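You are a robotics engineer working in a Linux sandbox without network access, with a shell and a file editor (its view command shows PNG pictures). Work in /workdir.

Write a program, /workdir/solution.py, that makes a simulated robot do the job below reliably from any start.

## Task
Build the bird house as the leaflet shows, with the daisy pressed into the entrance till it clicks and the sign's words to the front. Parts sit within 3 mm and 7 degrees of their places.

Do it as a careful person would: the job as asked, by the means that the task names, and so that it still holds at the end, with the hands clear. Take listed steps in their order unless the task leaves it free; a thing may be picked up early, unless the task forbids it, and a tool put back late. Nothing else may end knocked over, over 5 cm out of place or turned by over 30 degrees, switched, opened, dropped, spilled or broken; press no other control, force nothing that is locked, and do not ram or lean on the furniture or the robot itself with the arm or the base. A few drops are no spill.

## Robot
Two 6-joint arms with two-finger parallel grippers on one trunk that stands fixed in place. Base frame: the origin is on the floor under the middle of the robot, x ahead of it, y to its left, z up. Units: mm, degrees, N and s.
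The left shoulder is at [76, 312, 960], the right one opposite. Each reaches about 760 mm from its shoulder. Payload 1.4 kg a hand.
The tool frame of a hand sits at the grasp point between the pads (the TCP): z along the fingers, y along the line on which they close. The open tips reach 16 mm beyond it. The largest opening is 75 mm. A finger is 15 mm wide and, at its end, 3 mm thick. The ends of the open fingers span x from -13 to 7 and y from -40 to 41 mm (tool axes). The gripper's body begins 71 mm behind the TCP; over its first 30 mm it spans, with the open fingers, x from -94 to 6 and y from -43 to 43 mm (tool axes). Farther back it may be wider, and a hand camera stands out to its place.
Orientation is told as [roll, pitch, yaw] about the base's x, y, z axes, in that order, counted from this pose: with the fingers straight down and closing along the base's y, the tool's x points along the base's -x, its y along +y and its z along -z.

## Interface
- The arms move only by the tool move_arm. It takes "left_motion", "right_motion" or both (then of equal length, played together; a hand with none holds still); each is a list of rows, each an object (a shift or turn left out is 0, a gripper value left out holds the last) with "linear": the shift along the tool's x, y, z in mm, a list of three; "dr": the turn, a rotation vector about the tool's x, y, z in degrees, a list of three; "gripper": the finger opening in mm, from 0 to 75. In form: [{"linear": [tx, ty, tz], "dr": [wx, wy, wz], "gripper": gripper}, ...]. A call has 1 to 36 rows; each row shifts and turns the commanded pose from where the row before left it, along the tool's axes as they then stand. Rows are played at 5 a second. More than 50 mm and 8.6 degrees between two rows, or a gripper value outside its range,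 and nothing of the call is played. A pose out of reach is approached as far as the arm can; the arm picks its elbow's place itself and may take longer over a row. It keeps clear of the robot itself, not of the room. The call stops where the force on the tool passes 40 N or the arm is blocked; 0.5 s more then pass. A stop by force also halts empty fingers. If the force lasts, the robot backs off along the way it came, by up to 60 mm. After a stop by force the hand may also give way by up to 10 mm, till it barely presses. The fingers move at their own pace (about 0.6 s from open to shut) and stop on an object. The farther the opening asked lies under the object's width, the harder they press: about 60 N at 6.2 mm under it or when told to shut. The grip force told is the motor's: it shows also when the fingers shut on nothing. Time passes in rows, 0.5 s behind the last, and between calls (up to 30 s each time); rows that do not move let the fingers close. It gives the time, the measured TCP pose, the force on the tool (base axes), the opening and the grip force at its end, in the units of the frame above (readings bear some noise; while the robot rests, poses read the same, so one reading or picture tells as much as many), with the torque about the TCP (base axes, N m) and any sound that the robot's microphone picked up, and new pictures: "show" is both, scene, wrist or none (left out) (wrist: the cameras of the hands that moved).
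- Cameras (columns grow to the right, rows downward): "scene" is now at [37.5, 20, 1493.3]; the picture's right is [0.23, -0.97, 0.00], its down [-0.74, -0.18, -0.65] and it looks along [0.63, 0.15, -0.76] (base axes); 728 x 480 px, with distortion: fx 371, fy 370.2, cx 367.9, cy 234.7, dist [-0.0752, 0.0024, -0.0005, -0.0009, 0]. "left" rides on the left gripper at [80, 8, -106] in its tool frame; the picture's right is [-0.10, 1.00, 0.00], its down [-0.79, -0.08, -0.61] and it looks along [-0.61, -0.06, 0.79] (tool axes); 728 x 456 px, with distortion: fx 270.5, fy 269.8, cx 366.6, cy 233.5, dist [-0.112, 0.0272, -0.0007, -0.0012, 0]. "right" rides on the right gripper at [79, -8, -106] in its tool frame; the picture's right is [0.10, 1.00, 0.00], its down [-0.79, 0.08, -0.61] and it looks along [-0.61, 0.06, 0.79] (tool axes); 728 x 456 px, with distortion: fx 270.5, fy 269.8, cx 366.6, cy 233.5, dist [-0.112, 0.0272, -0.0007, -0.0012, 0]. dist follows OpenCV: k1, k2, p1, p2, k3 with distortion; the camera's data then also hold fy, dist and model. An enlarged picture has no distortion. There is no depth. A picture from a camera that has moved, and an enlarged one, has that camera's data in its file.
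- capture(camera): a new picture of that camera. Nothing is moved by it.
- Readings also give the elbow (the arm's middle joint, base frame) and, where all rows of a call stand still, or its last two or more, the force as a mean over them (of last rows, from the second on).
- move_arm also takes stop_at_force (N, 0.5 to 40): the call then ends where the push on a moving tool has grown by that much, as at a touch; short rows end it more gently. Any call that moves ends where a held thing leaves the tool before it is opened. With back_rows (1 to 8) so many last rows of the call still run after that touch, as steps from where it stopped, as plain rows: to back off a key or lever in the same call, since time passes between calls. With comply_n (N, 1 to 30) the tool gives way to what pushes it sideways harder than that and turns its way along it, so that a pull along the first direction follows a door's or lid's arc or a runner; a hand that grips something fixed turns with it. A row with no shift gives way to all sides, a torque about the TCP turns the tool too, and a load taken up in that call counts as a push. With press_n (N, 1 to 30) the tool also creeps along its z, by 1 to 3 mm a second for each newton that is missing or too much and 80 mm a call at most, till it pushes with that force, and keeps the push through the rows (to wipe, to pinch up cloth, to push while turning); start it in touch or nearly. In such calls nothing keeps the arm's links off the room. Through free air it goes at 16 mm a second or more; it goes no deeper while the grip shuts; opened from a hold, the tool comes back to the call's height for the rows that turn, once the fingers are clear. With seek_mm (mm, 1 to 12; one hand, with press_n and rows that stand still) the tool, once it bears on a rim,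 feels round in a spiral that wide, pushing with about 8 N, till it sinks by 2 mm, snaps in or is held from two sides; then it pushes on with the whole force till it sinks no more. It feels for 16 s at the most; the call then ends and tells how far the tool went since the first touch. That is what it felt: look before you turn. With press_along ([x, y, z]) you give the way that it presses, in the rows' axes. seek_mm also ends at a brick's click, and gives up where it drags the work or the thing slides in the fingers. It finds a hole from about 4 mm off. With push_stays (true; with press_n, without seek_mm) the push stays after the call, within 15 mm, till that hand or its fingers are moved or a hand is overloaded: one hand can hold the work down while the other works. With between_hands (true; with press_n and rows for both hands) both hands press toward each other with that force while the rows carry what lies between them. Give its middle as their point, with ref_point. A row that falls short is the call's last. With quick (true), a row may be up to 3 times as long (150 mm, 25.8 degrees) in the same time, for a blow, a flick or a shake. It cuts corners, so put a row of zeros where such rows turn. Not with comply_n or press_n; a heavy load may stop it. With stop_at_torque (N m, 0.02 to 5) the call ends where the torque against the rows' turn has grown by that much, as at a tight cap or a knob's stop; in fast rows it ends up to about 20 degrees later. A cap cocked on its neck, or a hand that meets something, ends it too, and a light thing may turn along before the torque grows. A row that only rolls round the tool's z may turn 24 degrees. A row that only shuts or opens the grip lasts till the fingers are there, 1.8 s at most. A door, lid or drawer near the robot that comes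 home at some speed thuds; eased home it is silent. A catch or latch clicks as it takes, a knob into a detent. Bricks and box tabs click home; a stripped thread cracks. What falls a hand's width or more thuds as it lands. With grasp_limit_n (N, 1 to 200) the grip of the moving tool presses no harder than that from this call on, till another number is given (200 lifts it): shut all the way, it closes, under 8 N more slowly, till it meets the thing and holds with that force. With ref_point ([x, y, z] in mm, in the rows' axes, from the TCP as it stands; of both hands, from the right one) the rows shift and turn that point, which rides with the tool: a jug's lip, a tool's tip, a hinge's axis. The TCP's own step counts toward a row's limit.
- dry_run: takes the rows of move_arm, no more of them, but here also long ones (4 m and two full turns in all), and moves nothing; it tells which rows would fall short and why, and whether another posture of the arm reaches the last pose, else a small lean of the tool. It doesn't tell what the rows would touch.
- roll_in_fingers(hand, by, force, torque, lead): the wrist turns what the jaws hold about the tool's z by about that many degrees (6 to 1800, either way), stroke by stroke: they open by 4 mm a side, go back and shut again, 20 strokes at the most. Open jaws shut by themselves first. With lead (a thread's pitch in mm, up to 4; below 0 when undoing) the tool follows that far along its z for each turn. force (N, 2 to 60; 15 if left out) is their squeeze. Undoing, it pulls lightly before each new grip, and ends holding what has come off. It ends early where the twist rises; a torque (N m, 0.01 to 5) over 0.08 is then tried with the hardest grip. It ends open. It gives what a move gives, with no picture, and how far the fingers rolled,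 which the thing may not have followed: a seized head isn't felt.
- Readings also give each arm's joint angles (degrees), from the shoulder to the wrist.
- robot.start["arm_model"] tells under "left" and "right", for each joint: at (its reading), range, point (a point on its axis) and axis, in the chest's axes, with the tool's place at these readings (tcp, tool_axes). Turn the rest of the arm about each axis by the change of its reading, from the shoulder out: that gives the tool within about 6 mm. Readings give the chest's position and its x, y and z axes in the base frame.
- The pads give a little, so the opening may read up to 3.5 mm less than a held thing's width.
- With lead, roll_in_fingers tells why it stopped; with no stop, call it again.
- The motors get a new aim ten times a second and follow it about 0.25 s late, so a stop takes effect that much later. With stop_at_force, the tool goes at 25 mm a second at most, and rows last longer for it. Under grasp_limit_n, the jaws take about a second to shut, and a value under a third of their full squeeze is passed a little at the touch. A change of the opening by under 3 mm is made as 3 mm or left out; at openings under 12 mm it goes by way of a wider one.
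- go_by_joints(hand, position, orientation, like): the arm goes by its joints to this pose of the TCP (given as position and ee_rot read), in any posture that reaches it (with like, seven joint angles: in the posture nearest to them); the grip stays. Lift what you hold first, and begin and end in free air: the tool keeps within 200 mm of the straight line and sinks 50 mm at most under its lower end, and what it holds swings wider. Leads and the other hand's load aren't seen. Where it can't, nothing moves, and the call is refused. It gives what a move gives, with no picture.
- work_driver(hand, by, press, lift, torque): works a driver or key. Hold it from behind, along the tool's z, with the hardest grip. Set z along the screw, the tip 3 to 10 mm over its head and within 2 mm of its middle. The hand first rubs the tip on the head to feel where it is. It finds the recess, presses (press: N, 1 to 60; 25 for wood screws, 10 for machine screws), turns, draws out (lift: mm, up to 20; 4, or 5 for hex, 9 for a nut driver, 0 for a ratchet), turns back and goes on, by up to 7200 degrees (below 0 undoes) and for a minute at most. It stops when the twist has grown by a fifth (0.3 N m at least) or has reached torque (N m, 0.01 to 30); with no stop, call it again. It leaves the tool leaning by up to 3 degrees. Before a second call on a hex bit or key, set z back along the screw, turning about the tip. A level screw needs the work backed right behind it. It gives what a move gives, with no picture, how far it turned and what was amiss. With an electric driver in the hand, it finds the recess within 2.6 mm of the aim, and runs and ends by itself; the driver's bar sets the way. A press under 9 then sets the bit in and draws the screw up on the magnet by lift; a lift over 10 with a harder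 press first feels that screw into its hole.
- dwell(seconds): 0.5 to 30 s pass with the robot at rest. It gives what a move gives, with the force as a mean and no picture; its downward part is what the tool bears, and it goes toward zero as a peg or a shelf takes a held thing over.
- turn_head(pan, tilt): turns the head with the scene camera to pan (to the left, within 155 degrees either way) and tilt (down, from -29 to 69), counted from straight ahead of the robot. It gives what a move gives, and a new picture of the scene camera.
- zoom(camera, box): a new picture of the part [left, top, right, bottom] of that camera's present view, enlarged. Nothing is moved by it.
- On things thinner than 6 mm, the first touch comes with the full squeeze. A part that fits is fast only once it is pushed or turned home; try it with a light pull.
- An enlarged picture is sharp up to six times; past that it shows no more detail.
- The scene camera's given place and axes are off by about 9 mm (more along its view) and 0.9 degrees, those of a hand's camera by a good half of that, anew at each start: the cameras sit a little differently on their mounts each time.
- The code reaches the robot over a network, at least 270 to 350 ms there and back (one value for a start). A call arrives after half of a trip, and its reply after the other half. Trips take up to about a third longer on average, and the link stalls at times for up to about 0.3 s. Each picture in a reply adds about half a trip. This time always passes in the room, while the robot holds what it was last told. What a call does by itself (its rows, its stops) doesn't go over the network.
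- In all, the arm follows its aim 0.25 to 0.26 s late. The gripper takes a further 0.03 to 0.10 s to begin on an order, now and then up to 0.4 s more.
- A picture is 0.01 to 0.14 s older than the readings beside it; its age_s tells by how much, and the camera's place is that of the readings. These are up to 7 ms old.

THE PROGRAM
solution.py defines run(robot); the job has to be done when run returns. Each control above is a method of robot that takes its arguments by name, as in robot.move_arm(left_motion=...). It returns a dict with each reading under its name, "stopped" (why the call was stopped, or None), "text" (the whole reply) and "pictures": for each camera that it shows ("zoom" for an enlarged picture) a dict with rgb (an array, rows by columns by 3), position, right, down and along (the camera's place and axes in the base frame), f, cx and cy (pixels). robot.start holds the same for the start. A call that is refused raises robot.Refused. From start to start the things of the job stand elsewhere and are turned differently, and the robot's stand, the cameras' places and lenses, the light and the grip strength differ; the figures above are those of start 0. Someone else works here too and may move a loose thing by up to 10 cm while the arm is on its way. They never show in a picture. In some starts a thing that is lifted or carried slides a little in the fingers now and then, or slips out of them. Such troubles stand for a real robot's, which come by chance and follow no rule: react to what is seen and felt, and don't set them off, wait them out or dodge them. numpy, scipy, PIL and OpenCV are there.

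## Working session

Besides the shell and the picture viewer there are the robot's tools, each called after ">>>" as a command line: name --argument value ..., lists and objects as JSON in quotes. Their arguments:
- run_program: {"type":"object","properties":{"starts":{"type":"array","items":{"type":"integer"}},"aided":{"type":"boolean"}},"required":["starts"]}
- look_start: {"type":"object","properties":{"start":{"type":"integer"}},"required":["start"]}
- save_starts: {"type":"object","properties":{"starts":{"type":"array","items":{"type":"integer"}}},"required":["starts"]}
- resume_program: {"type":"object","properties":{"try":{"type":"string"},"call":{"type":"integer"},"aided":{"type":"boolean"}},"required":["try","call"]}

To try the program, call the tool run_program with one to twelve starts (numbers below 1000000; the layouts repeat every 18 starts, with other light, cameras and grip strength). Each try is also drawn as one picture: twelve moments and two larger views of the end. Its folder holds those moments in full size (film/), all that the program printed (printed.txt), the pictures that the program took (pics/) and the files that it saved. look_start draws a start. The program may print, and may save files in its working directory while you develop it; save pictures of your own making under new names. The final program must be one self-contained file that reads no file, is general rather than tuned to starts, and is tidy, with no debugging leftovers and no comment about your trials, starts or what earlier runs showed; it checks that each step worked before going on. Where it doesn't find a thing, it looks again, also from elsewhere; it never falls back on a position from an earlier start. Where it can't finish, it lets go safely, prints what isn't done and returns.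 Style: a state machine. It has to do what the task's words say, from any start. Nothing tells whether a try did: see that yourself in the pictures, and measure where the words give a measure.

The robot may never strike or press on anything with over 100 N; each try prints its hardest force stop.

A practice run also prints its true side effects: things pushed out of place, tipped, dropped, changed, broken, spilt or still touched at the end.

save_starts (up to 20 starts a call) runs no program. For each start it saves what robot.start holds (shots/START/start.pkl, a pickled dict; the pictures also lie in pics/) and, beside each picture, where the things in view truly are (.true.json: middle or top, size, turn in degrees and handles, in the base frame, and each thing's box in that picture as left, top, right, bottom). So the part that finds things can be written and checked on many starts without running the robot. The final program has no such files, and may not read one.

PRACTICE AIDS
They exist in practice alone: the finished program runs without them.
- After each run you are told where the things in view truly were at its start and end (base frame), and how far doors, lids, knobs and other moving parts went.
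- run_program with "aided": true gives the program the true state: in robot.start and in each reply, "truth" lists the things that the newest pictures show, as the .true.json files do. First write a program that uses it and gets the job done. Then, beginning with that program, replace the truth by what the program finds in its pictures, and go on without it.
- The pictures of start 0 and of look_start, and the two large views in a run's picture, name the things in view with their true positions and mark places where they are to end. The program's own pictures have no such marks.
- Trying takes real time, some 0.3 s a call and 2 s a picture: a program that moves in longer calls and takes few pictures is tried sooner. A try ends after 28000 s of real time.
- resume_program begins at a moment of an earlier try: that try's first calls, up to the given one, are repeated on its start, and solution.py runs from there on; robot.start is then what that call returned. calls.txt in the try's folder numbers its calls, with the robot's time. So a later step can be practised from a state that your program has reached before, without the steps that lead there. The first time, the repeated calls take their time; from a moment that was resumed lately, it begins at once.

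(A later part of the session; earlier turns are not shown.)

```bash
cd /workdir && cat src/g_hand.py
```

```text
# ---------------------------------------------------------------- what a hand can do

# Where the attempts to enter a place aim, in shares of the slack.
ASIDES = np.array([(0, 0)] * 6 + [(0, 1), (0, -1), (1, 0), (-1, 0), (0, 0)] * 3)


class Hand(Arm):
    """An arm at work.

    While it holds a part, hold is that part's pose in the tool's frame. While it works close to things, refuge is a
    pose in free air that it can go straight back to, and idle is the lag that it has when it touches nothing.
    """

    def __init__(self, link, name, scene):
        super().__init__(link, name)
        self.scene, self.other = scene, None
        self.part = self.hold = self.first_hold = self.taken_by = self.held_gap = self.refuge = None
        self.idle, self.setbacks = np.eye(4), 0
        self.parked = tool_pose((190, 520 * self.side, 1020), 55 * self.side)

    def present_grasp(self):
        return Grasp(inv(self.hold), self.taken_by.width)

    def balls(self, opening=None):
        balls = hand_balls(max(self.gap, opening or 0))
        return np.concatenate([balls, placed(self.part.kind.balls, self.hold)[0]]) if self.part else balls

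    def room(self, *but):
        other = self.other
        near = norm(other.pose[:3, 3] - other.parked[:3, 3]) > 60
        return Room(self.scene.obstacles(*but), arm_balls(other, other.joints, other.balls())[0] if near else None)

    def way_to(self, *goals, opening=None, margin=14.0):
        """Poses through free air to the first of the goals that the hand can reach; or None."""
        room, balls = self.room(), self.balls(opening)
        return next(filter(None, (route(self, goal, room, balls, margin) for goal in goals)), None)

    def travel(self, *goals, opening=None):
        poses = self.way_to(*goals, opening=opening) or self.way_to(*goals, opening=opening, margin=7.0)
        if poses is None:
            raise Trouble(f"the {self.name} arm finds no clear way")
        self.fly(*poses, opening=opening)

    def fly(self, *poses, **options):
        self.refuge = None
        done = self.go(*poses, **options)
        if norm(self.lag[:3, 3]) > 7 or norm(rotvec(self.lag)) > 2:
            self.aim = self.read
        self.idle = self.lag
        self.check_grip()
        if not done:
            raise Trouble(f"the {self.name} arm was stopped on its way")

    def park(self):
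        if norm(self.pose[:3, 3] - self.parked[:3, 3]) > 40:
            if self.scene.bases:
                self.travel(self.parked)
            else:
                self.fly(self.parked)

    def ease(self):
        """Takes all push off the hand."""
        self.play([between(self.aim, self.read @ self.idle, share) for share in (0.25, 0.5, 0.75, 1)])

    def back_off(self):
        """Gets out into free air, with the part that the hand still holds."""
        if self.refuge is not None:
            self.ease()
            if not self.part and self.held_gap and self.gap < self.held_gap + 3:
                self.grip(min(75, self.gap + 10))
            self.fly(self.refuge, speed=8, lag=self.idle)
        if self.scene.bases and self.way_to(self.parked, margin=7.0) is None:
            self.fly(shift(0, 0, 50) @ self.pose, speed=10, stop_at_force=15)

    def view(self, points=None, margin=12):
        """A picture of the hand's camera, placed in the base frame and enlarged to hold the points."""
        pose = self.pose
        view = self.picture(None if points is None else apply(inv(pose), points), margin)
        view.pose = pose @ self.mount
        return view

    def in_view(self, *but, plate=None):
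        """What may hide things from the hand's camera."""
        held = [(hand.part.kind.shape, hand.pose @ hand.hold) for hand in (self, self.other)
                if hand.part and hand.part not in but]
        return self.cover(self.pose) + self.other.cover(self.other.pose) + held + self.scene.cover(*but, plate=plate)

    def take_bearings(self):
        """Learns the arm's errors from looks at the plate."""
        plate, good = self.scene.bases["plate"], 0
        away = plate[:3, 3] - self.shoulder
        for swing, tilt, height in ((0, 12, 185), (-35, 8, 160), (35, 18, 150), (0, 35, 170), (-15, 15, 200),
                                    (20, 25, 190)):
            yaw = np.degrees(np.arctan2(away[1], away[0])) + swing * self.side
            reach = apply(standing(*away, yaw), (-60 - 2 * tilt, 0, 0)) * (1, 1, 0)
            place = self.shoulder * (1, 1, 0) + unit(reach) * min(norm(reach), 420 + 2 * tilt)
            poses = self.way_to(*[tool_pose(place + Z * (PLATE_TOP + height + up), yaw, tilt) for up in (0, 40)],
                                margin=18 if good else 35)
            if poses is None:
                continue
            self.fly(*poses)
            if not good and not self.calibrate():
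                continue
            doubt = 0.4 if good else 1.0
            view = self.view(apply(plate, PLATE.points), 45 * doubt)
            seen = locate([view], PLATE, plate, np.array((20, 20, 12, 4, 4, 5)) * doubt,
                          across(view, plate, *np.array((42, 2, 8, 2)) * doubt), self.in_view("plate"))
            if seen.support > 0.6:
                self.learn(plate @ inv(seen.pose) @ self.pose)
                good += 1
                if good == 3:
                    return
        if not good:
            raise Trouble(f"the {self.name} hand's camera does not find the plate")

    # ------------------------------------------------------------ seeing things from close by

    def sight_base(self, views, name, pose, cover=()):
        """The pose of a board or the plate, from its own edges or else from what is built on it.

        Gives the supposed pose if next to nothing of it is in view, and None if the views tell against it.
        """
        spread, span = (5, 5, 3, 0.7, 0.7, 2), across(views[0], pose, 12, 1, 4, 1)
        seen = locate(views, BASES[name], pose, spread, span,
                      [*cover, *self.in_view(name, plate=pose if name == "plate" else None)])
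        built = [part for part in self.scene.standing() if part.step is not None]
        if name == "plate" and built and (seen.support < 0.7 or seen.shown < 25):
            house = locate(views, self.scene.house(), pose, spread, span, [*cover, *self.in_view(*built, plate=pose)])
            seen = house if house.shown > 12 else seen
        return pose if seen.shown < 12 else seen.pose if seen.support > 0.45 else None

    def find(self, part, pose):
        """The pose of a standing or lying part, or None; what it rests on or beside helps to tell its height."""
        shape, scene = part.kind.shape, self.scene
        name = scene.nearest_base(apply(pose, shape.middle))
        views = [self.view(apply(pose, shape.points), 30), self.view()]
        base = self.sight_base(views[::-1], name, scene.bases[name])
        cover = self.in_view(part, plate=base if name == "plate" else None)
        if base is None or base is scene.bases[name]:
            seen = locate(views[:1], shape, pose, (4, 4, 3, 1.2, 1.2, 3), across(views[0], pose, 12, 0.7, 6, 2), cover)
        else:
            pose = base @ inv(scene.bases[name]) @ pose
            seen = better(*[locate(views[:1], shape, pose, (reach / 3, reach / 3, 1.2, 1, 1, 3),
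                                   across(views[0], pose, reach, 0.7, 6, 2), cover) for reach in (2, 12)])
        return seen.pose if seen.support > SURE else None

    def sight_held(self, views):
        """Finds where the part sits in the fingers: near where it was taken, unless it has clearly slid down."""
        kind, hand, cover = self.part.kind, self.pose, self.in_view(self.part)
        before, lean, depth = self.first_hold, 4 if kind.rolls else 0.8, 0.7 if self.taken_by.width < 8 else 2.5
        sight = apply(before, kind.mouth).mean(0) - self.mount[:3, 3]
        axes = hand @ turn(Y * np.degrees(np.arctan2(sight[0], sight[2])))
        seen = better(*[locate(order, kind.shape, hand @ before, (1 + reach / 3, 0.7, depth, lean, lean, lean),
                               ((reach, 0.3), (1, 0.25), None, None, None, None), cover, axes)
                        for order, reach in ((views, 1.5), (views[::-1], 6))], 0.04)
        if seen.support < 0.75:
            down = -unit(hand[2, :3] * (1, 0, 1))
            guesses = [hand @ shift(0, 0, 8) @ turn(Y * tilt) @ shift(down * slide - 8 * Z) @ before @ turn(Z * roll)
                       for slide in range(0, 36, 7) for tilt in (-24, -12, 0, 12, 24)
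                       for roll in ((-16, -8, 0, 8, 16) if kind is A_DAISY else (0,))]
            slid = locate(views, kind.shape, guesses, (4, 0.7, 2 * depth, lean, 4, lean),
                          ((5, 0.5), None, None, None, (6, 1.5), None), cover, axes)
            if better(seen, slid) is slid:
                seen, self.first_hold = slid, inv(hand) @ slid.pose
        if seen.support < SURE:
            raise Trouble(f"the {kind.name} is not to be seen in the fingers")
        self.hold = inv(hand) @ seen.pose
        change = offset(inv(before), inv(self.first_hold))
        if norm(change[:3]) > 7 or norm(change[3:]) > (18 if kind.rolls else 7):
            raise Trouble(f"the {kind.name} has slid in the fingers")

    def sight_place(self, plan, base):
        """Looks at the held part and at its place. Gives the base's pose and the part's goal, as seen from here."""
        kind, scene, place = self.part.kind, self.scene, plan.goal
        mouths = np.r_[apply(self.pose @ self.hold, kind.mouth),
                       apply(base @ place.slot @ shift(0, 0, place.sink), kind.mouth)]
        views = [self.view(), self.view((mouths[:, None] + 22 * np.r_[np.eye(3), -np.eye(3)]).reshape(-1, 3))]
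        self.sight_held(views)
        base = self.sight_base(views, place.base, base)
        if base is None:
            raise Trouble("the plate or board is not where it was")
        strays = []
        for guide in map(scene.built, place.guides):
            pose = base @ guide.seat
            seen = locate(views, guide.kind.shape, pose, guide.kind.wobble, None, self.in_view(guide, plate=base), pose)
            if seen.support > 0.5:
                guide.seat = inv(base) @ seen.pose
            slot = STEPS[guide.step].slot
            strays.append(nearest_twin(guide.kind, guide.seat, slot) @ inv(slot))
        goal = place.slot
        if len(strays) == 1:
            goal = strays[0] @ goal
        elif strays:
            ends = apply(goal @ shift(0, 0, place.sink), kind.mouth)
            a, b = (apply(stray, end) for stray, end in zip(strays, ends))
            swing = np.degrees(np.cross(unit(ends[1] - ends[0]), unit(b - a))[2])
            goal = shift((a + b) / 2 - ends.mean(0)) @ about(ends.mean(0), turn(Z * swing)) @ goal
        return base, nearest_twin(kind, base @ goal, plan.place.part)

    def sight_seat(self, part, plan):
        """Looks how a part that has been let go sits. Gives its pose on its base; or None."""
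        place, kind = plan.goal, part.kind
        known = self.scene.bases[place.base]
        views = [self.view(), self.view(apply(plan.place.part, kind.shape.points))]
        base = self.sight_base(views, place.base, known, [(kind.shape, plan.place.part)])
        base = known if base is None else base
        pose = base @ inv(known) @ plan.place.part
        seen = locate(views, kind.shape, pose, np.array(kind.wobble) * 2,
                      ((2, 0.5), (2, 0.5), (12, 1), None, None, (9, 3) if kind.rolls else None),
                      self.in_view(part, plate=base if place.base == "plate" else None), pose)
        return inv(base) @ seen.pose if seen.support > SURE else None

    def step_back(self):
        """Moves to where the hand's camera has another view of what is before it."""
        self.travel(*[shift(back) @ self.pose for back in backs(self.pose, 35)[::-1]])

    def look_around(self):
        """Looks for the missing parts from above."""
        for reach, heading in ((300, 0), (420, -30), (460, -55), (440, 0)):
            heading *= self.side
            place = apply(standing(*self.shoulder[:2], 0, heading), (reach, 0, 1030))
            if self.scene.missing() and (poses := self.way_to(tool_pose(place, heading, 15))):
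                self.fly(*poses)
                chart = Chart(self.view())
                for part in self.scene.missing():
                    self.scene.hunt(part, chart, None, lambda shape, pose, _: self.view(apply(pose, shape.points), 30))

    # ------------------------------------------------------------ taking and letting go

    def grasp(self, part, grasp, way):
        """Shuts the fingers on a part."""
        self.travel(shift(way.back) @ way.part @ grasp.hand, opening=opening_for(grasp, PICK_PLAY))
        pose = self.find(part, way.part)
        if pose is None:
            self.step_back()
            pose = self.find(part, way.part)
            if pose is None:
                if part.step is None:
                    part.lose(part.pose)
                raise Trouble(f"the {part.kind.name} is not where it was")
            self.travel(shift(way.back) @ pose @ grasp.hand)
        hand = pose @ grasp.hand
        self.refuge = shift(way.back) @ hand
        self.go(*[shift(way.back * share) @ hand for share in (0.7, 0.35)], speed=12)
        self.go(hand, speed=8, lag=between(np.eye(4), self.lag, 0.7))
        self.settle(hand)
        self.idle = self.lag
        if grasp.low:
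            self.go(shift(0, 0, -4) @ hand, speed=3, lag=self.idle)
        self.grip(0)
        self.hold = self.first_hold = nudge(offset(self.pose, hand) * (1, 0, 1, 0, 1, 0)) @ inv(grasp.hand)
        self.taken_by, self.held_gap, self.setbacks = grasp, self.gap, 0
        if abs(self.gap - grasp.width + 1.6) > 3.2 or self.gap < 1.5:
            raise Trouble(f"the fingers missed the {part.kind.name}")

    def take(self, part, plan):
        self.grasp(part, plan.grasp, plan.pick)
        self.part, part.held, hand = part, True, self.pose
        self.fly(shift(part.out / 2) @ hand, shift(part.out) @ hand, speed=9, lag=self.lag)

    def check_grip(self):
        if self.part and self.gap < max(1.0, self.held_gap - 8):
            part, self.part = self.part, None
            part.lose(self.pose)
            raise Trouble(f"the {part.kind.name} has slipped from the fingers")

    def put_down(self):
        """Lowers the held part onto the nearest bare piece of board or table and lets it go there."""
        kind, hand, room = self.part.kind, self.pose, self.room()
        lowest = apply(hand @ self.hold, kind.solid.points)[:, 2].min()
        spots = sorted(grid((300, 30), (300, 30), None), key=norm)
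        goals = [shift(spot + Z * (self.scene.ground(hand[:3, 3] + spot) + 9 - lowest)) @ hand for spot in spots]
        self.travel(*itertools.compress(goals, room.gap(placed(self.balls(75), goals)) > 8))
        self.go(shift(0, 0, -12) @ self.pose, speed=5, lag=self.idle)
        self.let_go(self.present_grasp(), Way(0, self.pose @ self.hold, Z * 60))

    def let_go(self, grasp, way):
        """Opens the fingers and draws them away from the part."""
        self.grip(opening_for(grasp, PLACE_PLAY))
        if self.part:
            self.part.lose(way.part)
            self.part = None
        hand = self.pose
        self.fly(*[shift(way.back * share) @ hand for share in (0.3, 0.6, 1)], speed=10, lag=self.idle)

    # ------------------------------------------------------------ putting parts in

    def carry(self, plan):
        """Brings the held part before its place. Gives the base's pose as the hand's camera shows it."""
        place, out = plan.goal, plan.goal.out
        rim = apply(plan.place.part @ shift(0, 0, place.sink - 12), self.part.kind.mouth)
        stands = [shift(out + unit(out) * more) @ plan.place.part @ inv(self.hold) for more in (27, 12, 0)]
        self.travel(*[stand for stand in stands[:2] if self.sees(stand, rim).any()], stands[2])
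        known = self.scene.bases[place.base]
        base, _ = self.sight_place(plan, known)
        if place.base == "plate" and base is not known and (np.abs(offset(known, base)) < (5, 5, 5, 2, 2, 2)).all():
            before = self.pose
            self.learn(known @ inv(base) @ before)
            base = self.pose @ inv(before) @ base
        self.refuge = self.pose
        return base

    def height(self, goal):
        """How far the held part is from its goal, along the way in."""
        return (inv(goal) @ self.pose @ self.hold)[2, 3]

    def lead(self, goal, *heights):
        """Takes the aim, row by row, to where the held part has these heights."""
        hands = [goal @ shift(0, 0, height) @ inv(self.hold) for height in heights]
        self.play([read @ self.idle for read in self.reads_for(hands)])
        self.check_grip()

    def hover(self, goal, height):
        """Brings the held part to a height over its goal, always from above, so that the arm lags alike.

        Tells whether it hangs free there.
        """
        now, hand = self.height(goal), self.pose
        rise = [shift(goal[:3, 2] * (height + 12 - now)) @ hand] if now < height + 8 else []
        self.go(*rise, goal @ shift(0, 0, height + 10) @ inv(self.hold), speed=9, lag=self.idle)
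        self.lead(goal, *[height + up for up in (6, 3, 1, 0)])
        self.refuge = shift(goal[:3, 2] * 18) @ self.pose
        if (now := self.height(goal)) > height + 3.5:
            self.lead(goal, height - 2, height - 4)
            if self.height(goal) > now - 1.2:
                return False
        self.idle = self.lag
        return True

    def felt(self, goal, sink, touches):
        """Moves a goal to the height at which the held part has touched its rim.

        It moves by turns along the way in and along the line of sight, about which a picture tells least.
        """
        if not touches:
            return goal
        excess = max((inv(goal) @ touch @ self.hold)[2, 3] for touch in touches[-2:]) - sink
        way = axis = goal[:3, 2]
        if len(touches) % 2 == 0 and abs(excess) < 4.5:
            sight = unit(apply(self.pose @ self.hold, self.part.kind.mouth).mean(0) - (self.pose @ self.mount)[:3, 3])
            way = axis + 20 * (sight @ axis) * sight
        return shift(way * excess / (way @ axis)) @ goal

    def enter(self, plan, base):
        """Tries till the held part has entered its place. Gives its goal."""
        kind, sink, touches = self.part.kind, plan.goal.sink, []
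        seen = nearest_twin(kind, base @ plan.goal.slot, plan.place.part)
        for attempt, aside in enumerate(ASIDES):
            if not self.hover(self.felt(seen, sink, touches), sink + (10 if attempt == 0 else 3.5)):
                touches.append(self.pose)
                continue
            base, seen = self.sight_place(plan, base)
            goal = self.felt(seen, sink, touches)
            miss = np.abs(apply(inv(goal) @ self.pose @ self.hold, kind.mouth) - kind.mouth)[:, :2]
            if (miss > kind.slack + 1.3).any() or not 0.5 < self.height(goal) - sink < 7:
                continue
            aim = goal @ shift(*aside * kind.slack, sink)
            for heights in ((1.5, 0.2, -1.2, -2.6), (-4, -5.5)):
                self.lead(aim, *heights)
                if self.height(aim) > 1.6 + 0.85 * heights[-1]:
                    touches.append(self.pose)
                    break
            else:
                return goal
        raise Trouble(f"the {kind.name} does not go in")

    def push_home(self, goal, sink):
        """Lowers a part that has entered its place, presses it down and takes the push off it again."""
        axis, entered, start, force = goal[:3, 2], self.pose, self.height(goal), 0
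        while force < 12 and (height := self.height(goal)) > -8:
            stride = np.clip(height + 1, 3, 6 if height > start - 4 else 12)
            self.go(*[shift(axis * (height - start - stride * share)) @ entered for share in (0.5, 1)], speed=6,
                    lag=self.idle @ self.strain(-axis * force))
            self.check_grip()
            if height - self.height(goal) < min(stride / 2, 2):
                if self.height(goal) < 5 and force:
                    break
                force += 4
        home = -7 < self.height(goal) < 0.45 * sink
        self.go(shift(axis * 2) @ self.pose, speed=6, lag=self.idle)
        if not home:
            raise Trouble(f"the {self.part.kind.name} sticks on its way in")

    def press_home(self, goal):
        """Presses the held part till it clicks, while the other hand holds the work down and against the push."""
        axis, helper = goal[:3, 2], self.other
        home, rest = self.reads_for([goal @ shift(0, 0, 1) @ inv(self.hold)])[0] @ self.idle, helper.aim

        def press(force, weight=14):
            aims = {self: home @ self.strain(-axis * force), helper: rest @ helper.strain(axis * 0.7 * force - Z * weight)}
            rows = {f"{hand.name}_motion": hand.motion([between(hand.aim, aim, k / 4) for k in (1, 2, 3, 4, 4, 4)])
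                    for hand, aim in aims.items()}
            reply = self.link.call("move_arm", **rows)
            for hand, aim in aims.items():
                hand.aim = aim if reply["stopped"] is None else hand.read
            return reply

        clicked = False
        for force in range(0, 37, 3):
            reply = press(force)
            clicked = re.search(r"heard:.*(snap|click)", reply["text"])
            if clicked or reply["stopped"] or self.height(goal) < -12:
                break
        for share in (0.7, 0.35, 0):
            if not reply["stopped"]:
                reply = press(force * share, 14 if share else 8)
        helper.ease()
        if not clicked:
            raise Trouble(f"the {self.part.kind.name} does not click")

    def lay_down(self, plan, base):
        """Lowers the held part onto a flat top."""
        for height in (12, -1.5):
            goal = nearest_twin(self.part.kind, base @ plan.goal.slot, plan.place.part)
            self.go(shift(0, 0, height) @ goal @ inv(self.hold), speed=6, lag=self.idle)
            if height > 0:
                self.idle = self.lag
                base, _ = self.sight_place(plan, base)
        self.ease()

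    # ------------------------------------------------------------ moving the plate

    def stroke(self, handle, path):
        """How the hand gets the plate farthest along a path by a built-in part: cost, grasp, way and plate poses."""
        scene, plate = self.scene, path[0]
        usable, best = usable_grasps(self, handle.kind)[:8], None
        fixed = self.room("plate", *[part for part in scene.parts if part.step is not None])
        for twin in handle.kind.twins:
            found = ways(self, handle.kind, usable, scene.pose_of(handle), Z * 5, self.room(handle), PICK_PLAY, [twin])
            for grasp, way in found.items():
                hands = np.array(path) @ inv(plate) @ way.part @ grasp.hand
                joints, slack = self.solve(np.r_[hands, shift(backs(hands[0])[1]) @ hands])
                fine = (slack > 7) & (fixed.gap(arm_balls(self, joints, hand_balls(40))) > 8)
                length = np.argmin(np.r_[fine.reshape(2, -1).all(0), False])
                cost = grasp.cost + way.cost - length
                if length > 1 and (best is None or cost < best[0]):
                    best = cost, grasp, way, path[:length]
        return best

    def shove(self, handle, grasp, way, path):
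        """Takes the plate along a path by a built-in part."""
        self.grasp(handle, grasp, way)
        grip, self.refuge = inv(path[0]) @ self.pose, None
        self.go(*[shift(0, 0, -2) @ plate @ grip for plate in path[1:]], speed=10, lag=self.idle, stop_at_force=20)
        for last in (False, False, False, True):
            guess = self.pose @ inv(grip)
            view = self.view()
            seen = locate([view], PLATE, guess, (6, 6, 2, 1, 1, 6), across(view, guess, 14, 1, 14, 1.5),
                          self.in_view("plate", plate=guess))
            if seen.support < SURE:
                self.ease()
                break
            plate = self.scene.bases["plate"] = standing(*seen.pose[:2, 3], PLATE_TOP, yaw_of(seen.pose))
            further = path[-1] @ inv(plate) @ self.pose
            if last or (np.abs(offset(plate, path[-1])) < (4, 4, 9, 9, 9, 2.5)).all() or self.solve([further])[1][0] < 2:
                upright = seen.pose @ inv(path[0]) @ way.part @ grasp.hand
                self.go(upright, speed=6, lag=self.idle)
                self.settle(upright, 1.5)
                self.idle = self.lag
                break
            self.go(further, speed=6, lag=self.lag)
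        self.let_go(grasp, way._replace(back=backs(self.pose)[1]))
```

```bash
cd /workdir && cat src/h_job.py; cat mk.sh dev/probe.py dev/spy.py; cat sp.sh dry.sh
```

```text
# ---------------------------------------------------------------- the job

PATIENCE = 24  # surveys and setbacks in a row that bring the house no further
GRACE = 6  # so many more serve to put a held part away


class Job:
    """The state machine: each state is a method that gives the next one."""

    def __init__(self, robot):
        self.link = Link(robot)
        self.scene = Scene(self.link)
        self.hands = [Hand(self.link, name, self.scene) for name in ("left", "right")]
        for hand, other in zip(self.hands, self.hands[::-1]):
            hand.other = other
        self.unready = list(self.hands)
        self.part = self.plan = self.steadying = self.base = None
        self.fruitless, self.fewest_open, self.leeway = 0, len(STEPS), 1.0

    def run(self, state):
        while state:
            try:
                state = state()
            except Trouble as trouble:
                print(f"Setback: {trouble}.")
                self.fruitless += 1
                state = self.recover if self.fruitless < PATIENCE + GRACE else self.give_up

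    @property
    def holder(self):
        return next((hand for hand in self.hands if hand.part), None)

    def survey(self):
        self.fruitless, self.plan = self.fruitless + 1, None
        if self.fruitless > PATIENCE + (GRACE if self.holder else 0):
            return self.give_up
        for hand in self.hands:
            hand.park()
        self.scene.survey()
        return self.take_bearings if self.unready else self.choose

    def take_bearings(self):
        self.unready[0].take_bearings()
        self.unready.pop(0).park()
        return self.take_bearings if self.unready else self.survey

    def choose(self):
        """Picks the next step of the leaflet, the part for it and the way to get it there."""
        scene, steps = self.scene, self.scene.open_steps()
        if not steps:
            return self.finish
        if len(steps) < self.fewest_open:
            self.fruitless, self.fewest_open = 0, len(steps)
        kind, held = STEPS[steps[0]].kind, self.holder and [self.holder.part]
        if held and (held[0].kind is not kind or self.holder.setbacks > 2 or self.fruitless > PATIENCE):
            return self.stow
        can_shove = scene.astray() > 1 and not held and len(steps) < len(STEPS)
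        if can_shove and steps[0] <= 4 and scene.astray() > self.leeway:
            return self.turn_plate
        goal = scene.slot(steps[0])
        if len(steps) == len(STEPS):
            goal = min(map(scene.slot, (2, 3)), key=lambda place: norm(place.pose[:3, 3] - self.hands[0].shoulder))
        parts = held or sorted((part for part in scene.standing() if part.kind is kind and part.step is None),
                               key=lambda part: norm(part.pose[:3, 3] - scene.bases["plate"][:3, 3]))
        if not parts:
            return self.search
        for planner in (self.plan_direct, self.plan_by_socket, self.plan_by_rest):
            for self.part in parts:
                self.plan = planner(self.part, goal)
                if self.plan:
                    return self.steady if held else self.pick
            if can_shove:
                return self.turn_plate
        if held:
            return self.stow
        raise Trouble(f"the {kind.name} cannot be brought to its place")

    def search(self):
        """Looks with the hands' cameras for parts that the head's camera does not show."""
        for hand in self.hands:
            hand.look_around()
            hand.park()
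        return self.survey

    def stow(self):
        """Gets rid of a held part that cannot go to its place now."""
        hand = self.holder
        self.part, room = hand.part, hand.room()
        stops = self.scene.rests(self.part) + (self.scene.holders(self.part.kind) if hand.setbacks < 5 else [])
        self.plan = min((direct_plan([hand], self.part, stop, room) for stop in stops), key=cost_of, default=None)
        if self.plan and hand.setbacks < 7:
            return self.carry
        hand.put_down()
        return self.survey

    def plan_direct(self, part, goal):
        hands = sorted(self.hands, key=lambda hand: norm(hand.shoulder - part.pose[:3, 3]))
        if part.kind is not A_DAISY:
            return direct_plan(hands, part, goal, hands[0].room(part))
        gable = self.scene.built(goal.guides[0])
        for hand in hands:
            helper = hand.other
            found = ways(helper, gable.kind, STEADYING, self.scene.pose_of(gable), Z, helper.room(gable), PICK_PLAY)
            for grasp in sorted(found, key=lambda grasp: grasp.cost + found[grasp].cost)[:3]:
                balls = arm_balls(helper, helper.solve([found[grasp].part @ grasp.hand])[0], hand_balls(12))[0]
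                if plan := direct_plan([hand], part, goal, Room(self.scene.obstacles(part), balls)):
                    self.steadying = gable, grasp, found[grasp]
                    return plan
        return None

    def plan_by_socket(self, part, goal):
        return detour_plan(self.hands, part, goal, self.scene.sockets(part, goal), self.hands[0].room(part))

    def plan_by_rest(self, part, goal):
        stops = self.scene.sockets(part, goal) + self.scene.rests(part)
        return detour_plan(self.hands, part, goal, stops, self.hands[0].room(part))

    @property
    def two_handed(self):
        return self.part.kind is A_DAISY and self.plan.goal.step is not None

    def turn_plate(self):
        scene = self.scene
        if scene.astray() < 4:
            self.leeway += 0.4
        strokes = [(stroke, hand, handle) for handle in map(scene.built, range(8)) if handle
                   for hand in self.hands if (stroke := hand.stroke(handle, scene.way_home()))]
        if not strokes:
            raise Trouble("the plate cannot be turned")
        stroke, hand, handle = min(strokes, key=lambda option: option[0][0])
        hand.shove(handle, *stroke[1:])
        return self.survey

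    def pick(self):
        self.plan.arm.take(self.part, self.plan)
        return self.steady

    def steady(self):
        """The other hand takes hold of the gable into which the daisy is pressed."""
        if self.two_handed:
            self.plan.arm.other.grasp(*self.steadying)
        return self.carry

    def carry(self):
        self.base = self.plan.arm.carry(self.plan)
        return self.insert

    def insert(self):
        hand = self.plan.arm
        if not self.plan.goal.sink:
            hand.lay_down(self.plan, self.base)
        elif self.two_handed:
            hand.press_home(hand.enter(self.plan, self.base))
        else:
            hand.push_home(hand.enter(self.plan, self.base), self.plan.goal.sink)
        return self.release

    def release(self):
        self.plan.arm.let_go(self.plan.grasp, self.plan.place)
        if self.two_handed:
            self.plan.arm.other.let_go(*self.steadying[1:])
        return self.check

    def check(self):
        """Looks, from a second place if need be, whether the part sits as it should."""
        hand, part, goal = self.plan.arm, self.part, self.plan.goal
        seat = hand.sight_seat(part, self.plan)
        if seat is None or not seated(part.kind, goal.slot, seat):
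            hand.step_back()
            seat = hand.sight_seat(part, self.plan)
        if seat is None:
            raise Trouble(f"the {part.kind.name} is not to be seen in its place")
        self.scene.settle(part, goal, seat)
        if part.step != goal.step:
            raise Trouble(f"the {part.kind.name} does not sit right")
        return self.survey

    def recover(self):
        if self.holder:
            self.holder.setbacks += 1
            self.holder.taken_by.cost += 1.0
        elif self.plan:
            self.plan.grasp.cost += 1.5
        for hand in sorted(self.hands, key=lambda hand: not hand.part):
            hand.back_off()
        return self.survey

    def finish(self):
        print("The bird house is built.")

    def give_up(self):
        for hand in self.hands:
            for action in (hand.back_off, hand.park, *[hand.put_down, hand.park] * bool(hand.part)):
                try:
                    action()
                except Trouble as trouble:
                    print(f"While letting go: {trouble}.")
        print("Not done:", ", ".join(STEPS[step].kind.name for step in self.scene.open_steps()))


def run(robot):
    job = Job(robot)
    job.run(job.survey)
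#!/bin/bash
# dev build: [-r run call] [experiment files]   (-r embeds the job's state at that call, for resume_program)
cd /workdir; : > /tmp/resume.py
if [ "$1" = -r ]; then python - $2 $3 > /tmp/resume.py <<'P'
import sys,pickle,base64
S=pickle.load(open(f'runs/{sys.argv[1]}/states.pkl','rb'))[0];k=[k for k in S if k[0]==int(sys.argv[2])][0]
print(f'CALL0={k[0]}\nRESUME=({k[1]!r},{base64.b64encode(S[k])!r})');print(k,file=sys.stderr)
P
shift 3; fi
cat src/*.py dev/probe.py /tmp/resume.py "$@" dev/spy.py > solution.py; python -m py_compile solution.py


import pickle, base64, io, os, zlib
KN={'corner post':A_POST,'side wall':A_WALL,'plain gable':A_GABLE,'entrance gable':AN_ENTRANCE,'daisy ring':A_DAISY,'garden sign':A_SIGN,'picket fence':A_FENCE,'pitched roof':A_ROOF,'wooden bird':A_BIRD}
NAMES={id(k.shape):k.name for k in KN.values()};NAMES.update({id(v):k for k,v in BASES.items()})
_locate=locate
_vis=open('vision.txt','w')
def locate(views,shape,pose,spread,span=None,cover=(),axes=None):
    s=_locate(views,shape,pose,spread,span,cover,axes);pose=min(np.reshape(pose,(-1,4,4)),key=lambda p:norm(offset(p,s.pose)))
    _vis.write(f"{SPY._n} {NAMES.get(id(shape),'house')} sup={s.support:.2f} n={s.shown:.0f} d={offset(pose,s.pose)} at={s.pose[:3,3].round(1)} yaw={yaw_of(s.pose):.1f} up={s.pose[2,2]:.2f}\n");_vis.flush()
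    LOG.append((SPY._n,NAMES.get(id(shape),'house'),[(getattr(v,'call',None),v.pose) for v in views],pose,s.pose,s.support,axes))
    return s
_vinit=View.__init__
def _vi(self,picture): _vinit(self,picture);self.call=SPY._n
View.__init__=_vi
def note(*a): SPY._f.write('# '+' '.join(map(str,a))+'\n');SPY._f.flush()
_play=Arm.play
PLAYS=[]
def _p(s,*a,**k):
    r=_play(s,*a,**k);PLAYS.append((SPY._n,s.name,s.aim,s.read,s.joints,s.force,np.array(s.reading('ft_torque'))));return r
Arm.play=_p
def report(sc):
    print('bases',{k:(v[:2,3].round(1).tolist(),round(float(yaw_of(v)),1)) for k,v in sc.bases.items()})
    for p in sc.parts:
        T=sc.pose_of(p)
        print('  ',p.kind.name,p.step,None if T is None else (apply(T,p.kind.shape.middle).round(1),round(float(yaw_of(T)),1),round(float(np.degrees(np.arccos(min(1,T[2,2])))),1)))

class _Pk(pickle.Pickler):
    def persistent_id(s,o):
        if isinstance(o,Kind): return 'K'+o.name
        if isinstance(o,Link): return 'L'
        if isinstance(o,type) and globals().get(o.__name__) is o: return 'T'+o.__name__
        if isinstance(o,np.ndarray) and o.size>20000: return 'N'
class _Un(pickle.Unpickler):
    def persistent_load(s,i):
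        return {'K':lambda:[k for k in KN.values() if k.name==i[1:]][0],'L':lambda:s.link,'T':lambda:globals()[i[1:]],'N':lambda:None}[i[0]]()
def save_state(job,name):
    b=io.BytesIO();_Pk(b).dump(job);STATES[SPY._n,name]=zlib.compress(b.getvalue())
STATES={};RESUME=None
def resumed(robot):
    name,blob=RESUME;u=_Un(io.BytesIO(zlib.decompress(base64.b64decode(blob))));u.link=Link(robot);job=u.load();job.scene.chart=None
    if 'left_position' not in u.link.latest: u.link.call('dwell',seconds=0.5)
    return job,getattr(job,name)
def _wrap(name):
    f=getattr(Job,name)
    def g(s):
        note(name,s.part and s.part.kind.name,s.plan and s.plan.goal.step,*([f'{s.plan.arm.name[0].upper()}{s.plan.grasp.width:.0f}/{s.plan.grasp.tilt}'] if s.plan else []));save_state(s,name);return f(s)
    g.__name__=name;setattr(Job,name,g)
for _n,_f in list(vars(Job).items()):
    if callable(_f) and _f.__code__.co_argcount==1 and _n!='run': _wrap(_n)
_sp=Hand.sight_place
def _sight_place(s,plan,base):
    b,g=_sp(s,plan,base);P=s.pose@s.hold;k=s.part.kind
    note('  mouth',(apply(inv(g)@P,k.mouth)-k.mouth-(0,0,plan.goal.sink)).round(1).tolist(),'rot',rotvec(inv(g)@P).round(1),'lag',offset(s.read,s.aim).round(1)[:3]);return b,g
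Hand.sight_place=_sight_place
_ld=Hand.lead
def _lead(s,goal,*c):
    _ld(s,goal,*c)
    if c[-1]<0: note('  lead',round(c[-1],1),'->',offset(goal,s.pose@s.hold).round(1))
Hand.lead=_lead
_fl=Hand.felt
def _felt(s,goal,sink,touches):
    g=_fl(s,goal,sink,touches)
    if touches: note('  felt',str(offset(goal,g)[:3].round(1).tolist()).replace(' ',''))
    return g
Hand.felt=_felt
_ph=Hand.push_home
def _push(s,goal,*a):
    try: _ph(s,goal,*a)
    finally: note('  push_home',offset(goal,s.pose@s.hold).round(1))
Hand.push_home=_push
_ss=Hand.sight_seat
def _seat(s,part,plan):
    r=_ss(s,part,plan);note('  seat',r is not None and (seated(part.kind,plan.goal.slot,r),offset(nearest_twin(part.kind,plan.goal.slot,r),r).round(1)));return r
Hand.sight_seat=_seat
_print=print
def print(*a,**k):
    _print(*a,**k)
    if a and str(a[0]).startswith('Setback'): note(*a);_print('   at call',SPY._n)
def run(robot):
    if RESUME: job,state=resumed(robot);job.run(state)
    else: job=Job(robot);job.run(job.survey)
PATIENCE=12


import pickle, time, sys, traceback
np.set_printoptions(precision=2,suppress=True,linewidth=170)
LOG=[]
class Spy:
    def __init__(s,robot):
        s._r=robot;s.start=robot.start;s.Refused=robot.Refused;s._n=globals().get('CALL0',0);s._f=open('spy.txt','w');s.truth=robot.start.get('truth');s._t=0
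    def __getattr__(s,name):
        def f(**k):
            r=getattr(s._r,name)(**k);s._n+=1
            if r.get('truth'): s.truth=r['truth']
            h='left' if 'left_motion' in k or k.get('camera')=='left' or k.get('hand')=='left' else 'right'
            extra=[l for l in r['text'].split('\n') if not l.startswith(('time_s','left','right','chest','head pan'))]
            line=f"{s._n} {name} "+str({a:(len(b) if 'motion' in a else b) for a,b in k.items()})
            if 'left_position' in r:
                s._t=r['time_s']
                line+=f" t={r['time_s']} p={r[h+'_position']} r={r[h+'_ee_rot']} f={r[h+'_force']} gap={r[h+'_finger_gap']} g={r[h+'_grip_force']}"
                odd=[a for a in r if not a.startswith(('time_s','left','right','chest','head pan','text','pictures','truth','stopped'))]
                line+=f" stopped={r['stopped']} "+str({a:r[a] for a in odd})+' | '.join(extra)[:300]
            if 'reach' in r['text']: line+=' TEXT '+' | '.join(l for l in r['text'].split('\n') if 'reach' in l)[:600]
            s._f.write(line+'\n');s._f.flush()
            return r
        return f
_run=run
def run(robot):
    global SPY
    SPY=Spy(robot)
    try: _run(SPY)
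    except Exception: traceback.print_exc(file=sys.stdout)
    pickle.dump(LOG,open('log.pkl','wb'));pickle.dump((STATES,PLAYS),open('states.pkl','wb'))
    print('cpu',time.process_time(),'calls',SPY._n,'t',SPY._t)
#!/bin/bash
# sp.sh run from to : short spy log
awk -v a=${2:-0} -v b=${3:-99999} '$1!="#"{n=$1} n>=a && n<=b' runs/$1/spy.txt | grep -v -E "^[0-9]+ (capture|zoom)" | sed 's/stopped=None {}//; s/move_arm//; s/_motion//; s/ g=[0-9.]*//; s/[{}'"'"']//g; s/, / /g; s/  */ /g' | cut -c1-${4:-200}
cd /workdir; export OMP_NUM_THREADS=1
a=();b=();n=0;for i in "$@"; do if ((n++%2)); then a+=($i); else b+=($i); fi; done
python dev/dry.py ${a[@]} > /tmp/a0 2>&1 & python dev/dry.py ${b[@]} > /tmp/a1 2>&1; wait; cat /tmp/a0 /tmp/a1
```

```bash
cd /workdir && cat dev/st.py dev/t24.py dev/t25.py; ls runs | tail -12; cat dev/drylib.py | head -120
```

```text
# load pickled job states offline
import io,zlib
class _Un(pickle.Unpickler):
    def persistent_load(s,i):
        return {'K':lambda:[k for k in KN.values() if k.name==i[1:]][0],'L':lambda:s.link,'T':lambda:globals()[i[1:]],'N':lambda:None}[i[0]]()
def states(run): return pickle.load(open(f'/workdir/runs/{run}/states.pkl','rb'))
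def state(S,key):
    u=_Un(io.BytesIO(zlib.decompress(S[key])));u.link=None;return u.load()
def sigma(arm,q):
    read=arm.chain.forward(q[None])[0][0];g=arm.model(read,q,arm.errors)
    J=np.array([offset(g,arm.model(read,q,arm.errors+s))/0.1 for s in np.eye(21)*0.1]).T
    return np.sqrt(np.diag(J@arm.covariance@J.T))
import sys;sys.argv=sys.argv[:1];__name__='x'
exec(open('/workdir/dev/show.py').read())
rng=np.random.default_rng(0)
cases=[]
for run,cs in (('028_start11',(82,84,86)),('028_start25',(29,31,33,42,44,46)),('028_start21',(30,32,34,43,45,47))):
    L=pickle.load(open(f'/workdir/runs/{run}/log.pkl','rb'))
    for c in cs:
        e=[e for e in L if e[0]==c and e[1]=='plate'][0];v=pic(run,c);v.pose=e[2][0][1]
        for k in range(3):
            err=np.r_[rng.normal(0,(16,16,9)),rng.normal(0,(2.5,2.5,2))]
            cases.append((v,about(e[4][:3,3],nudge(err))@e[4]))
def A(v,p): return locate([v],PLATE,p,(20,20,12,4,4,5),across(v,p,42,2,8,2))
def B(v,p): return locate([v],PLATE,[shift(s)@p for s in grid((28,28),(28,28),(12,12))],(20,20,12,4,4,5),across(v,p,14,2,6,2))
def C(v,p): 
    s=B(v,p);return max(s,locate([v],PLATE,[s.pose@nudge(d) for d in grid(None,None,(6,6),(3,3),(3,3),None)],(10,10,8,4,4,5),across(v,p,6,1,3,1)),key=lambda s:s.support) if s.support<.8 else s
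def D(v,p): return locate([v],PLATE,[p@nudge(s) for s in grid((28,28),(28,28),(12,12),(3,3),(3,3),None)],(20,20,12,4,4,5),across(v,p,14,2,6,3))
for f in (A,B,C,D):
    t=time.time();r=[f(*c).support for c in cases];print(f.__name__,sum(x>.85 for x in r),len(r),np.sort(r)[:8].round(2),f'{(time.time()-t)/len(r):.1f}s',flush=True)
exec(open('/workdir/dev/drylib.py').read());exec(open('/workdir/dev/st.py').read())
for run,c in (('028_start25',457),('028_start21',746)):
    S,PL=states(run);k=max(k for k in S if k[0]<=c);job=state(S,k);arm=job.hands[1]
    q=[p[4] for p in PL if p[0]==c][0];print(run,k,q,sigma(arm,q).round(1),arm.errors.round(1))
    print('   cal joints',[p[4].round().tolist() for p in PL if p[1]=='right' and 30<p[0]<50][-4:])
# base-sighting innovations at picks in all recent runs
import glob
for f in sorted(glob.glob('/workdir/runs/02[458]*/vision.txt')):
    o=[]
    for l in open(f):
        m=re.match(r'(\d+) (left|right) sup=(\S+) n=(\d+) d=\[(.*?)\]',l)
        if m and int(m[1])>55:
            d=np.array(m[5].split(),float)
            if norm(d[:3])>1 or float(m[3])<.5: o.append(f'{m[2][0]}{norm(d[:3]):.0f}'+('!' if float(m[3])<.5 else ''))
    print(f.split('/')[-2],' '.join(o))
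025_start1
025_start3
025_start7
025_start8
026_start8
027_start8
028_start11
028_start21
028_start25
028_start4
028_start44
028_start6
# kinematic dry run of the whole job: perfect arms, perfect vision
exec(open('/workdir/dev/off.py').read())
import types,traceback
class DryRobot:
    Refused=RuntimeError
    def __init__(s,i):
        s.start=start(i);s.state=dict(s.start);s.n=0;s.rows=0
        s.ch={h:Chain(s.start['arm_model'][h],np.array(s.start['chest position'])) for h in('left','right')}
        s.T={h:frame(Rotation.from_euler('xyz',s.start[h+'_ee_rot'],degrees=True).as_matrix(),s.start[h+'_position'])@DOWN for h in s.ch}
        s.width={'left':0,'right':0}
    def move_arm(s,**k):
        s.n+=1;s.state=dict(s.state,stopped=None,text='')
        for h in s.ch:
            rows=k.get(h+'_motion',[]);s.rows+=len(rows);assert len(rows)<=36
            for r in rows:
                assert norm(r['linear'])<50 and norm(r['dr'])<8.6,r
                s.T[h]=s.T[h]@nudge(np.r_[r['linear'],r['dr']])
                if 'gripper' in r: s.state[h+'_finger_gap']=max(r['gripper'],s.width[h]-1)
            if rows:
                q,m=s.ch[h].solve(s.T[h]);assert m[0]<1 and s.ch[h].room(q)[0]>-1,('reach',m,q)
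                s.state.update({h+'_position':s.T[h][:3,3].copy(),h+'_ee_rot':Rotation.from_matrix((s.T[h]@DOWN)[:3,:3]).as_euler('xyz',degrees=True),h+'_joint angles':np.insert(q[0],2,0)})
        return s.state
    def dwell(s,**k): return s.state
class SPY: _n=0
def locate(views,shape,g,*a,**k): return Sighting(np.reshape(g,(-1,4,4))[0],0.9,100)
Hand.view=lambda s,*a,**k:types.SimpleNamespace(pose=s.pose)
Hand.calibrate=lambda s:True
Scene.close_view=lambda s,*a,**k:None
Hand.push_home=Hand.press_home=lambda s,goal,*a:s.go(goal@inv(s.hold))
_g=Hand.grasp
def _grasp(s,part,grasp,way,*a,**k):
    s.link.robot.width[s.name]=grasp.width;OUT.append(f'{part.kind.name[:3]}:{s.name[0].upper()}{grasp.width:.0f}/{grasp.tilt}');return _g(s,part,grasp,way,*a,**k)
Hand.grasp=_grasp
_s=Hand.shove
def _shove(s,*a):
    _s(s,*a);OUT[-1]+=f'(turn>{yaw_of(s.scene.bases["plate"]):.0f})'
Hand.shove=_shove
_t=Hand.travel
def _travel(s,*a,**k):
    try: return _t(s,*a,**k)
    except Trouble: OUT.append('NOWAY@'+traceback.extract_stack()[-2].name);raise
Hand.travel=_travel
def dry(i,edit=None):
    global OUT
    OUT=[];r=DryRobot(i);job=Job(r);sc=job.scene;P,BL,BR,parts=layout(i)
    if not any(k is A_BIRD for k,_ in parts): parts.append((A_BIRD,BR@shift(100,85,12)))
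    if not any(k is A_ROOF for k,_ in parts): parts.append((A_ROOF,BR@shift(-45,80,66)))
    if not any(k is A_DAISY for k,_ in parts): parts.append((A_DAISY,BR@shift(-30,-30,9)))
    def survey():
        if not sc.bases:
            sc.bases.update(plate=P,left=BL,right=BR)
            for p in sc.parts: p.pose=parts.pop([k is p.kind for k,_ in parts].index(True))[1]
            if edit: edit(sc)
    sc.survey=survey;t=time.time()
    globals()['print']=lambda *a,**k:OUT.append(str(a[0])) if isinstance(a[0],str) and a[0].endswith('.') else None
    try: job.run(job.survey)
    except Exception: OUT.append(traceback.format_exc(limit=-3))
    del globals()['print']
    print(i,f'{time.time()-t:.0f}s calls={r.n} rows={r.rows} built={sum(p.step is not None for p in sc.parts)}',' '.join(OUT),flush=True)

OUT=[]
def setup(i,upto):
    r=DryRobot(i);job=Job(r);sc=job.scene;P,BL,BR,parts=layout(i)
    if not any(k is A_BIRD for k,_ in parts): parts.append((A_BIRD,BR@shift(100,85,12)))
    if not any(k is A_ROOF for k,_ in parts): parts.append((A_ROOF,BR@shift(-45,80,66)))
    if not any(k is A_DAISY for k,_ in parts): parts.append((A_DAISY,BR@shift(-30,-30,9)))
    sc.bases.update(plate=standing(*P[:3,3],-90),left=BL,right=BR);sc.bases['plate']=sc.home()
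    for n,p in enumerate(sc.parts):
        p.pose=parts.pop([k is p.kind for k,_ in parts].index(True))[1]
        if n<upto: p.step,p.seat=n,STEPS[n].slot
    sc.survey=lambda:None;job.unready=[]
    for h in job.hands: h.fly(h.parked)
    return job
def names(found):
    d={}
    for g,w in found.items(): d.setdefault((round(g.width),round(float(apply(g.hand,(0,0,0))[0]/4)) if g.width<10 else 0,round(yaw_of(g.hand@turn(Z*90))/90)%4),[]).append(g.tilt)
    return {k:sorted(v) for k,v in d.items()}
PATIENCE=9
```

```bash
cd /workdir && grep -n "Setback" runs/028_start11/spy.txt | head -8; ./sp.sh 028_start11 18 75 220; cat dev/off.py
```

```text
62:# Setback: the left hand's camera does not find the plate.
93:# Setback: the left arm finds no clear way.
96:# Setback: the left arm was stopped on its way.
99:# Setback: the left arm was stopped on its way.
102:# Setback: the left arm was stopped on its way.
105:# Setback: the left arm was stopped on its way.
108:# Setback: the left arm was stopped on its way.
111:# Setback: the left arm was stopped on its way.
# take_bearings None None
23 left: 36 t=31.6 p=[449.3 127.6 961.6] r=[0.1 -10.8 -24.4] f=[3.2 -1.0 0.7] gap=74.9 
24 left: 4 t=33.3 p=[430.9 58.7 951.1] r=[-0.1 -11.9 -33.1] f=[-2.7 2.2 -2.3] gap=74.9 
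25 left: 1 t=34.8 p=[431.7 58.5 951.6] r=[-0.1 -12.0 -33.0] f=[0.0 -0.2 -0.4] gap=20.3 
27 left: 1 t=36.6 p=[431.7 58.2 950.7] r=[-0.1 -12.1 -33.0] f=[-1.4 1.0 0.2] gap=74.9 
30 left: 6 t=40.3 p=[444.4 92.5 928.7] r=[0.3 -8.3 -68.0] f=[1.6 -1.1 0.4] gap=74.9 
31 left: 1 t=41.7 p=[443.9 92.8 928.2] r=[0.0 -8.2 -68.0] f=[-0.7 1.0 0.2] gap=20.6 
33 left: 1 t=43.5 p=[443.7 92.7 925.7] r=[0.1 -8.2 -68.0] f=[0.0 -0.9 -1.1] gap=74.9 
36 left: 12 t=48.4 p=[411.7 10.6 913.9] r=[0.1 -17.7 1.8] f=[-3.7 2.5 -1.5] gap=74.9 
37 left: 1 t=49.9 p=[411.6 10.4 916.1] r=[0.2 -17.7 1.8] f=[-0.7 -0.1 -1.0] gap=19.6 
39 left: 1 t=51.9 p=[411.5 10.3 916.3] r=[0.2 -17.7 1.8] f=[-1.0 1.0 -0.5] gap=74.9 
42 left: 9 t=56.1 p=[431.4 57.1 934.1] r=[0.0 -34.6 -33.1] f=[-3.7 2.2 -0.9] gap=74.9 
43 left: 1 t=57.7 p=[431.2 57.6 934.4] r=[-0.4 -34.8 -32.9] f=[0.2 0.1 0.3] gap=20.3 
45 left: 1 t=59.7 p=[430.9 57.7 934.7] r=[-0.2 -34.7 -33.1] f=[-0.2 -1.1 0.3] gap=74.9 
48 left: 13 t=64.9 p=[448.0 70.8 967.6] r=[0.0 -15.0 -48.3] f=[3.9 -2.5 1.6] gap=74.9 
49 left: 1 t=66.2 p=[448.0 71.0 966.1] r=[0.1 -15.0 -48.3] f=[4.0 -2.7 2.0] gap=19.9 
51 left: 1 t=68.2 p=[448.8 71.7 966.0] r=[0.1 -15.0 -48.3] f=[0.3 -0.6 -0.7] gap=74.9 
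54 left: 6 t=71.8 p=[432.6 13.3 953.1] r=[-0.1 -24.6 -13.1] f=[-1.7 0.2 -0.3] gap=74.9 
55 left: 1 t=73.3 p=[432.0 13.2 955.2] r=[0.2 -24.6 -13.2] f=[-1.0 0.8 -0.6] gap=20.3 
57 left: 1 t=75.3 p=[432.7 12.6 955.3] r=[0.0 -24.9 -13.1] f=[0.0 -0.4 0.1] gap=74.9 
# Setback: the left hands camera does not find the plate.
# recover None None
# survey None None
60 left: 36 t=85.0 p=[272.1 501.0 1009.4] r=[1.9 -3.8 43.8] f=[2.0 1.9 1.1] gap=74.9 
61 left: 7 t=87.3 p=[190.2 519.9 1019.6] r=[0.1 0.1 54.9] f=[1.2 -0.5 -0.6] gap=74.9 
62 turn_head pan: 0 tilt: 52 t=88.7 p=[189.2 -519.6 1019.6] r=[0.2 0.2 -54.9] f=[0.3 0.4 0.1] gap=74.9 
# take_bearings None None
64 left: 36 t=97.8 p=[452.4 130.3 962.9] r=[0.0 -10.8 -23.8] f=[-4.5 2.5 -2.9] gap=74.9 
65 left: 4 t=99.5 p=[434.5 61.0 953.0] r=[-0.1 -12.1 -32.6] f=[-4.9 2.7 -2.6] gap=74.9 
66 left: 1 t=101.0 p=[434.9 60.2 952.5] r=[-0.2 -12.0 -32.6] f=[3.0 -1.6 1.1] gap=20.3 
68 left: 1 t=103.0 p=[435.3 60.6 951.0] r=[-0.3 -12.0 -32.5] f=[1.0 -1.0 0.2] gap=74.5 
71 left: 6 t=106.6 p=[446.7 95.1 928.6] r=[0.2 -8.2 -67.7] f=[5.0 -4.1 1.0] gap=74.5 
72 left: 1 t=107.9 p=[445.7 95.7 926.5] r=[0.0 -7.9 -67.7] f=[-0.6 -0.9 -0.8] gap=19.9 
74 left: 1 t=109.9 p=[445.9 95.6 926.4] r=[0.0 -7.9 -67.8] f=[0.0 0.6 0.3] gap=74.9 
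exec(open('/workdir/dev/dv.py').read())
class FR:
    def __init__(s,i): s.start=start(i)
KN={'corner post':A_POST,'side wall':A_WALL,'plain gable':A_GABLE,'entrance gable':AN_ENTRANCE,'daisy ring':A_DAISY,'garden sign':A_SIGN,'picket fence':A_FENCE,'pitched roof':A_ROOF,'wooden bird':A_BIRD}
def true_pose(t):
    k=KN[t['name']]
    if k is A_BIRD and t['tilt']>60: return standing(*t['centre'],t['yaw'])@turn(X*90)@shift(0.9,0,-11)
    T=standing(t['centre'][0],t['centre'][1],t['foot_top_z'][0]-k.shape.points[:,2].min(),t['yaw'])
    return T@shift(.9,0,0) if k is A_BIRD else T
def layout(i):
    T=truth(i);parts=[(KN[n],true_pose(t)) for n in KN for t in T.get(n,[])]
    t=T['lawn plate'][0];P=standing(*t['centre'][:2],766,t['yaw'])
    g=[p for k,p in parts if k is AN_ENTRANCE][0];BL=standing(g[0,3],g[1,3],756,yaw_of(g))@shift(-65,-90,0)
    s=[p for k,p in parts if k is A_SIGN]
    if s: BR=standing(s[0][0,3],s[0][1,3],756,yaw_of(s[0]))@shift(-95,30,0)
    else: BR=shift(0,-590,0)@BL
    for side,B in (('left',BL),('right',BR)):
        for k,p,_ in HOLDERS[side]:
            Q=B@shift(p)
            if k is not A_BIRD and not any(norm(q[:2,3]-Q[:2,3])<20 for _,q in parts): parts.append((k,Q))
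    return P,BL,BR,parts
def arms(i):
    l=Link(FR(i));return {h:Arm(l,h) for h in ('left','right')}

def sim(i,P2,only=None):
    P,BL,BR,parts=layout(i);A=arms(i);mid=(BL[:3,3]+BR[:3,3])/2
    fixed=SURROUNDINGS+[(SCENERY,shift(mid[0],mid[1],0)),(BOARDS['left'],BL),(BOARDS['right'],BR),(PLATE,P2)];done=[];out=[]
    for k,slot,_ in STEPS:
        c=[n for n,(kk,_) in enumerate(parts) if kk is k]
        if not c: out.append((k.name,None));done.append((k.solid,P2@slot));continue
        c.sort(key=lambda n:abs(parts[n][1][1,3]))
        if only is None or k in only:
            pl=[]
            for n in c[:2]:
                room=Room(fixed+done+[(kk.solid,q) for m,(kk,q) in enumerate(parts) if m!=n])
                p=direct_plan(sorted(A.values(),key=lambda a:norm(a.shoulder-parts[n][1][:3,3])),k,parts[n][1],Z*RISE,P2@slot,room)
                if p: pl.append((p.cost,n,p))
                if p and p.cost<3: break
            out.append((k.name,min(pl)[2] if pl else False));c=[min(pl)[1]] if pl else c
        parts.pop(c[0])
        done.append((k.solid,P2@slot))
    return out
def brief(out): return ' '.join(n[:3]+('?' if p is None else ' XX' if p is False else f':{p.arm.name[0].upper()}{p.grasp.width:.0f}/{p.grasp.tilt}({p.cost:.1f})') for n,p in out)
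```

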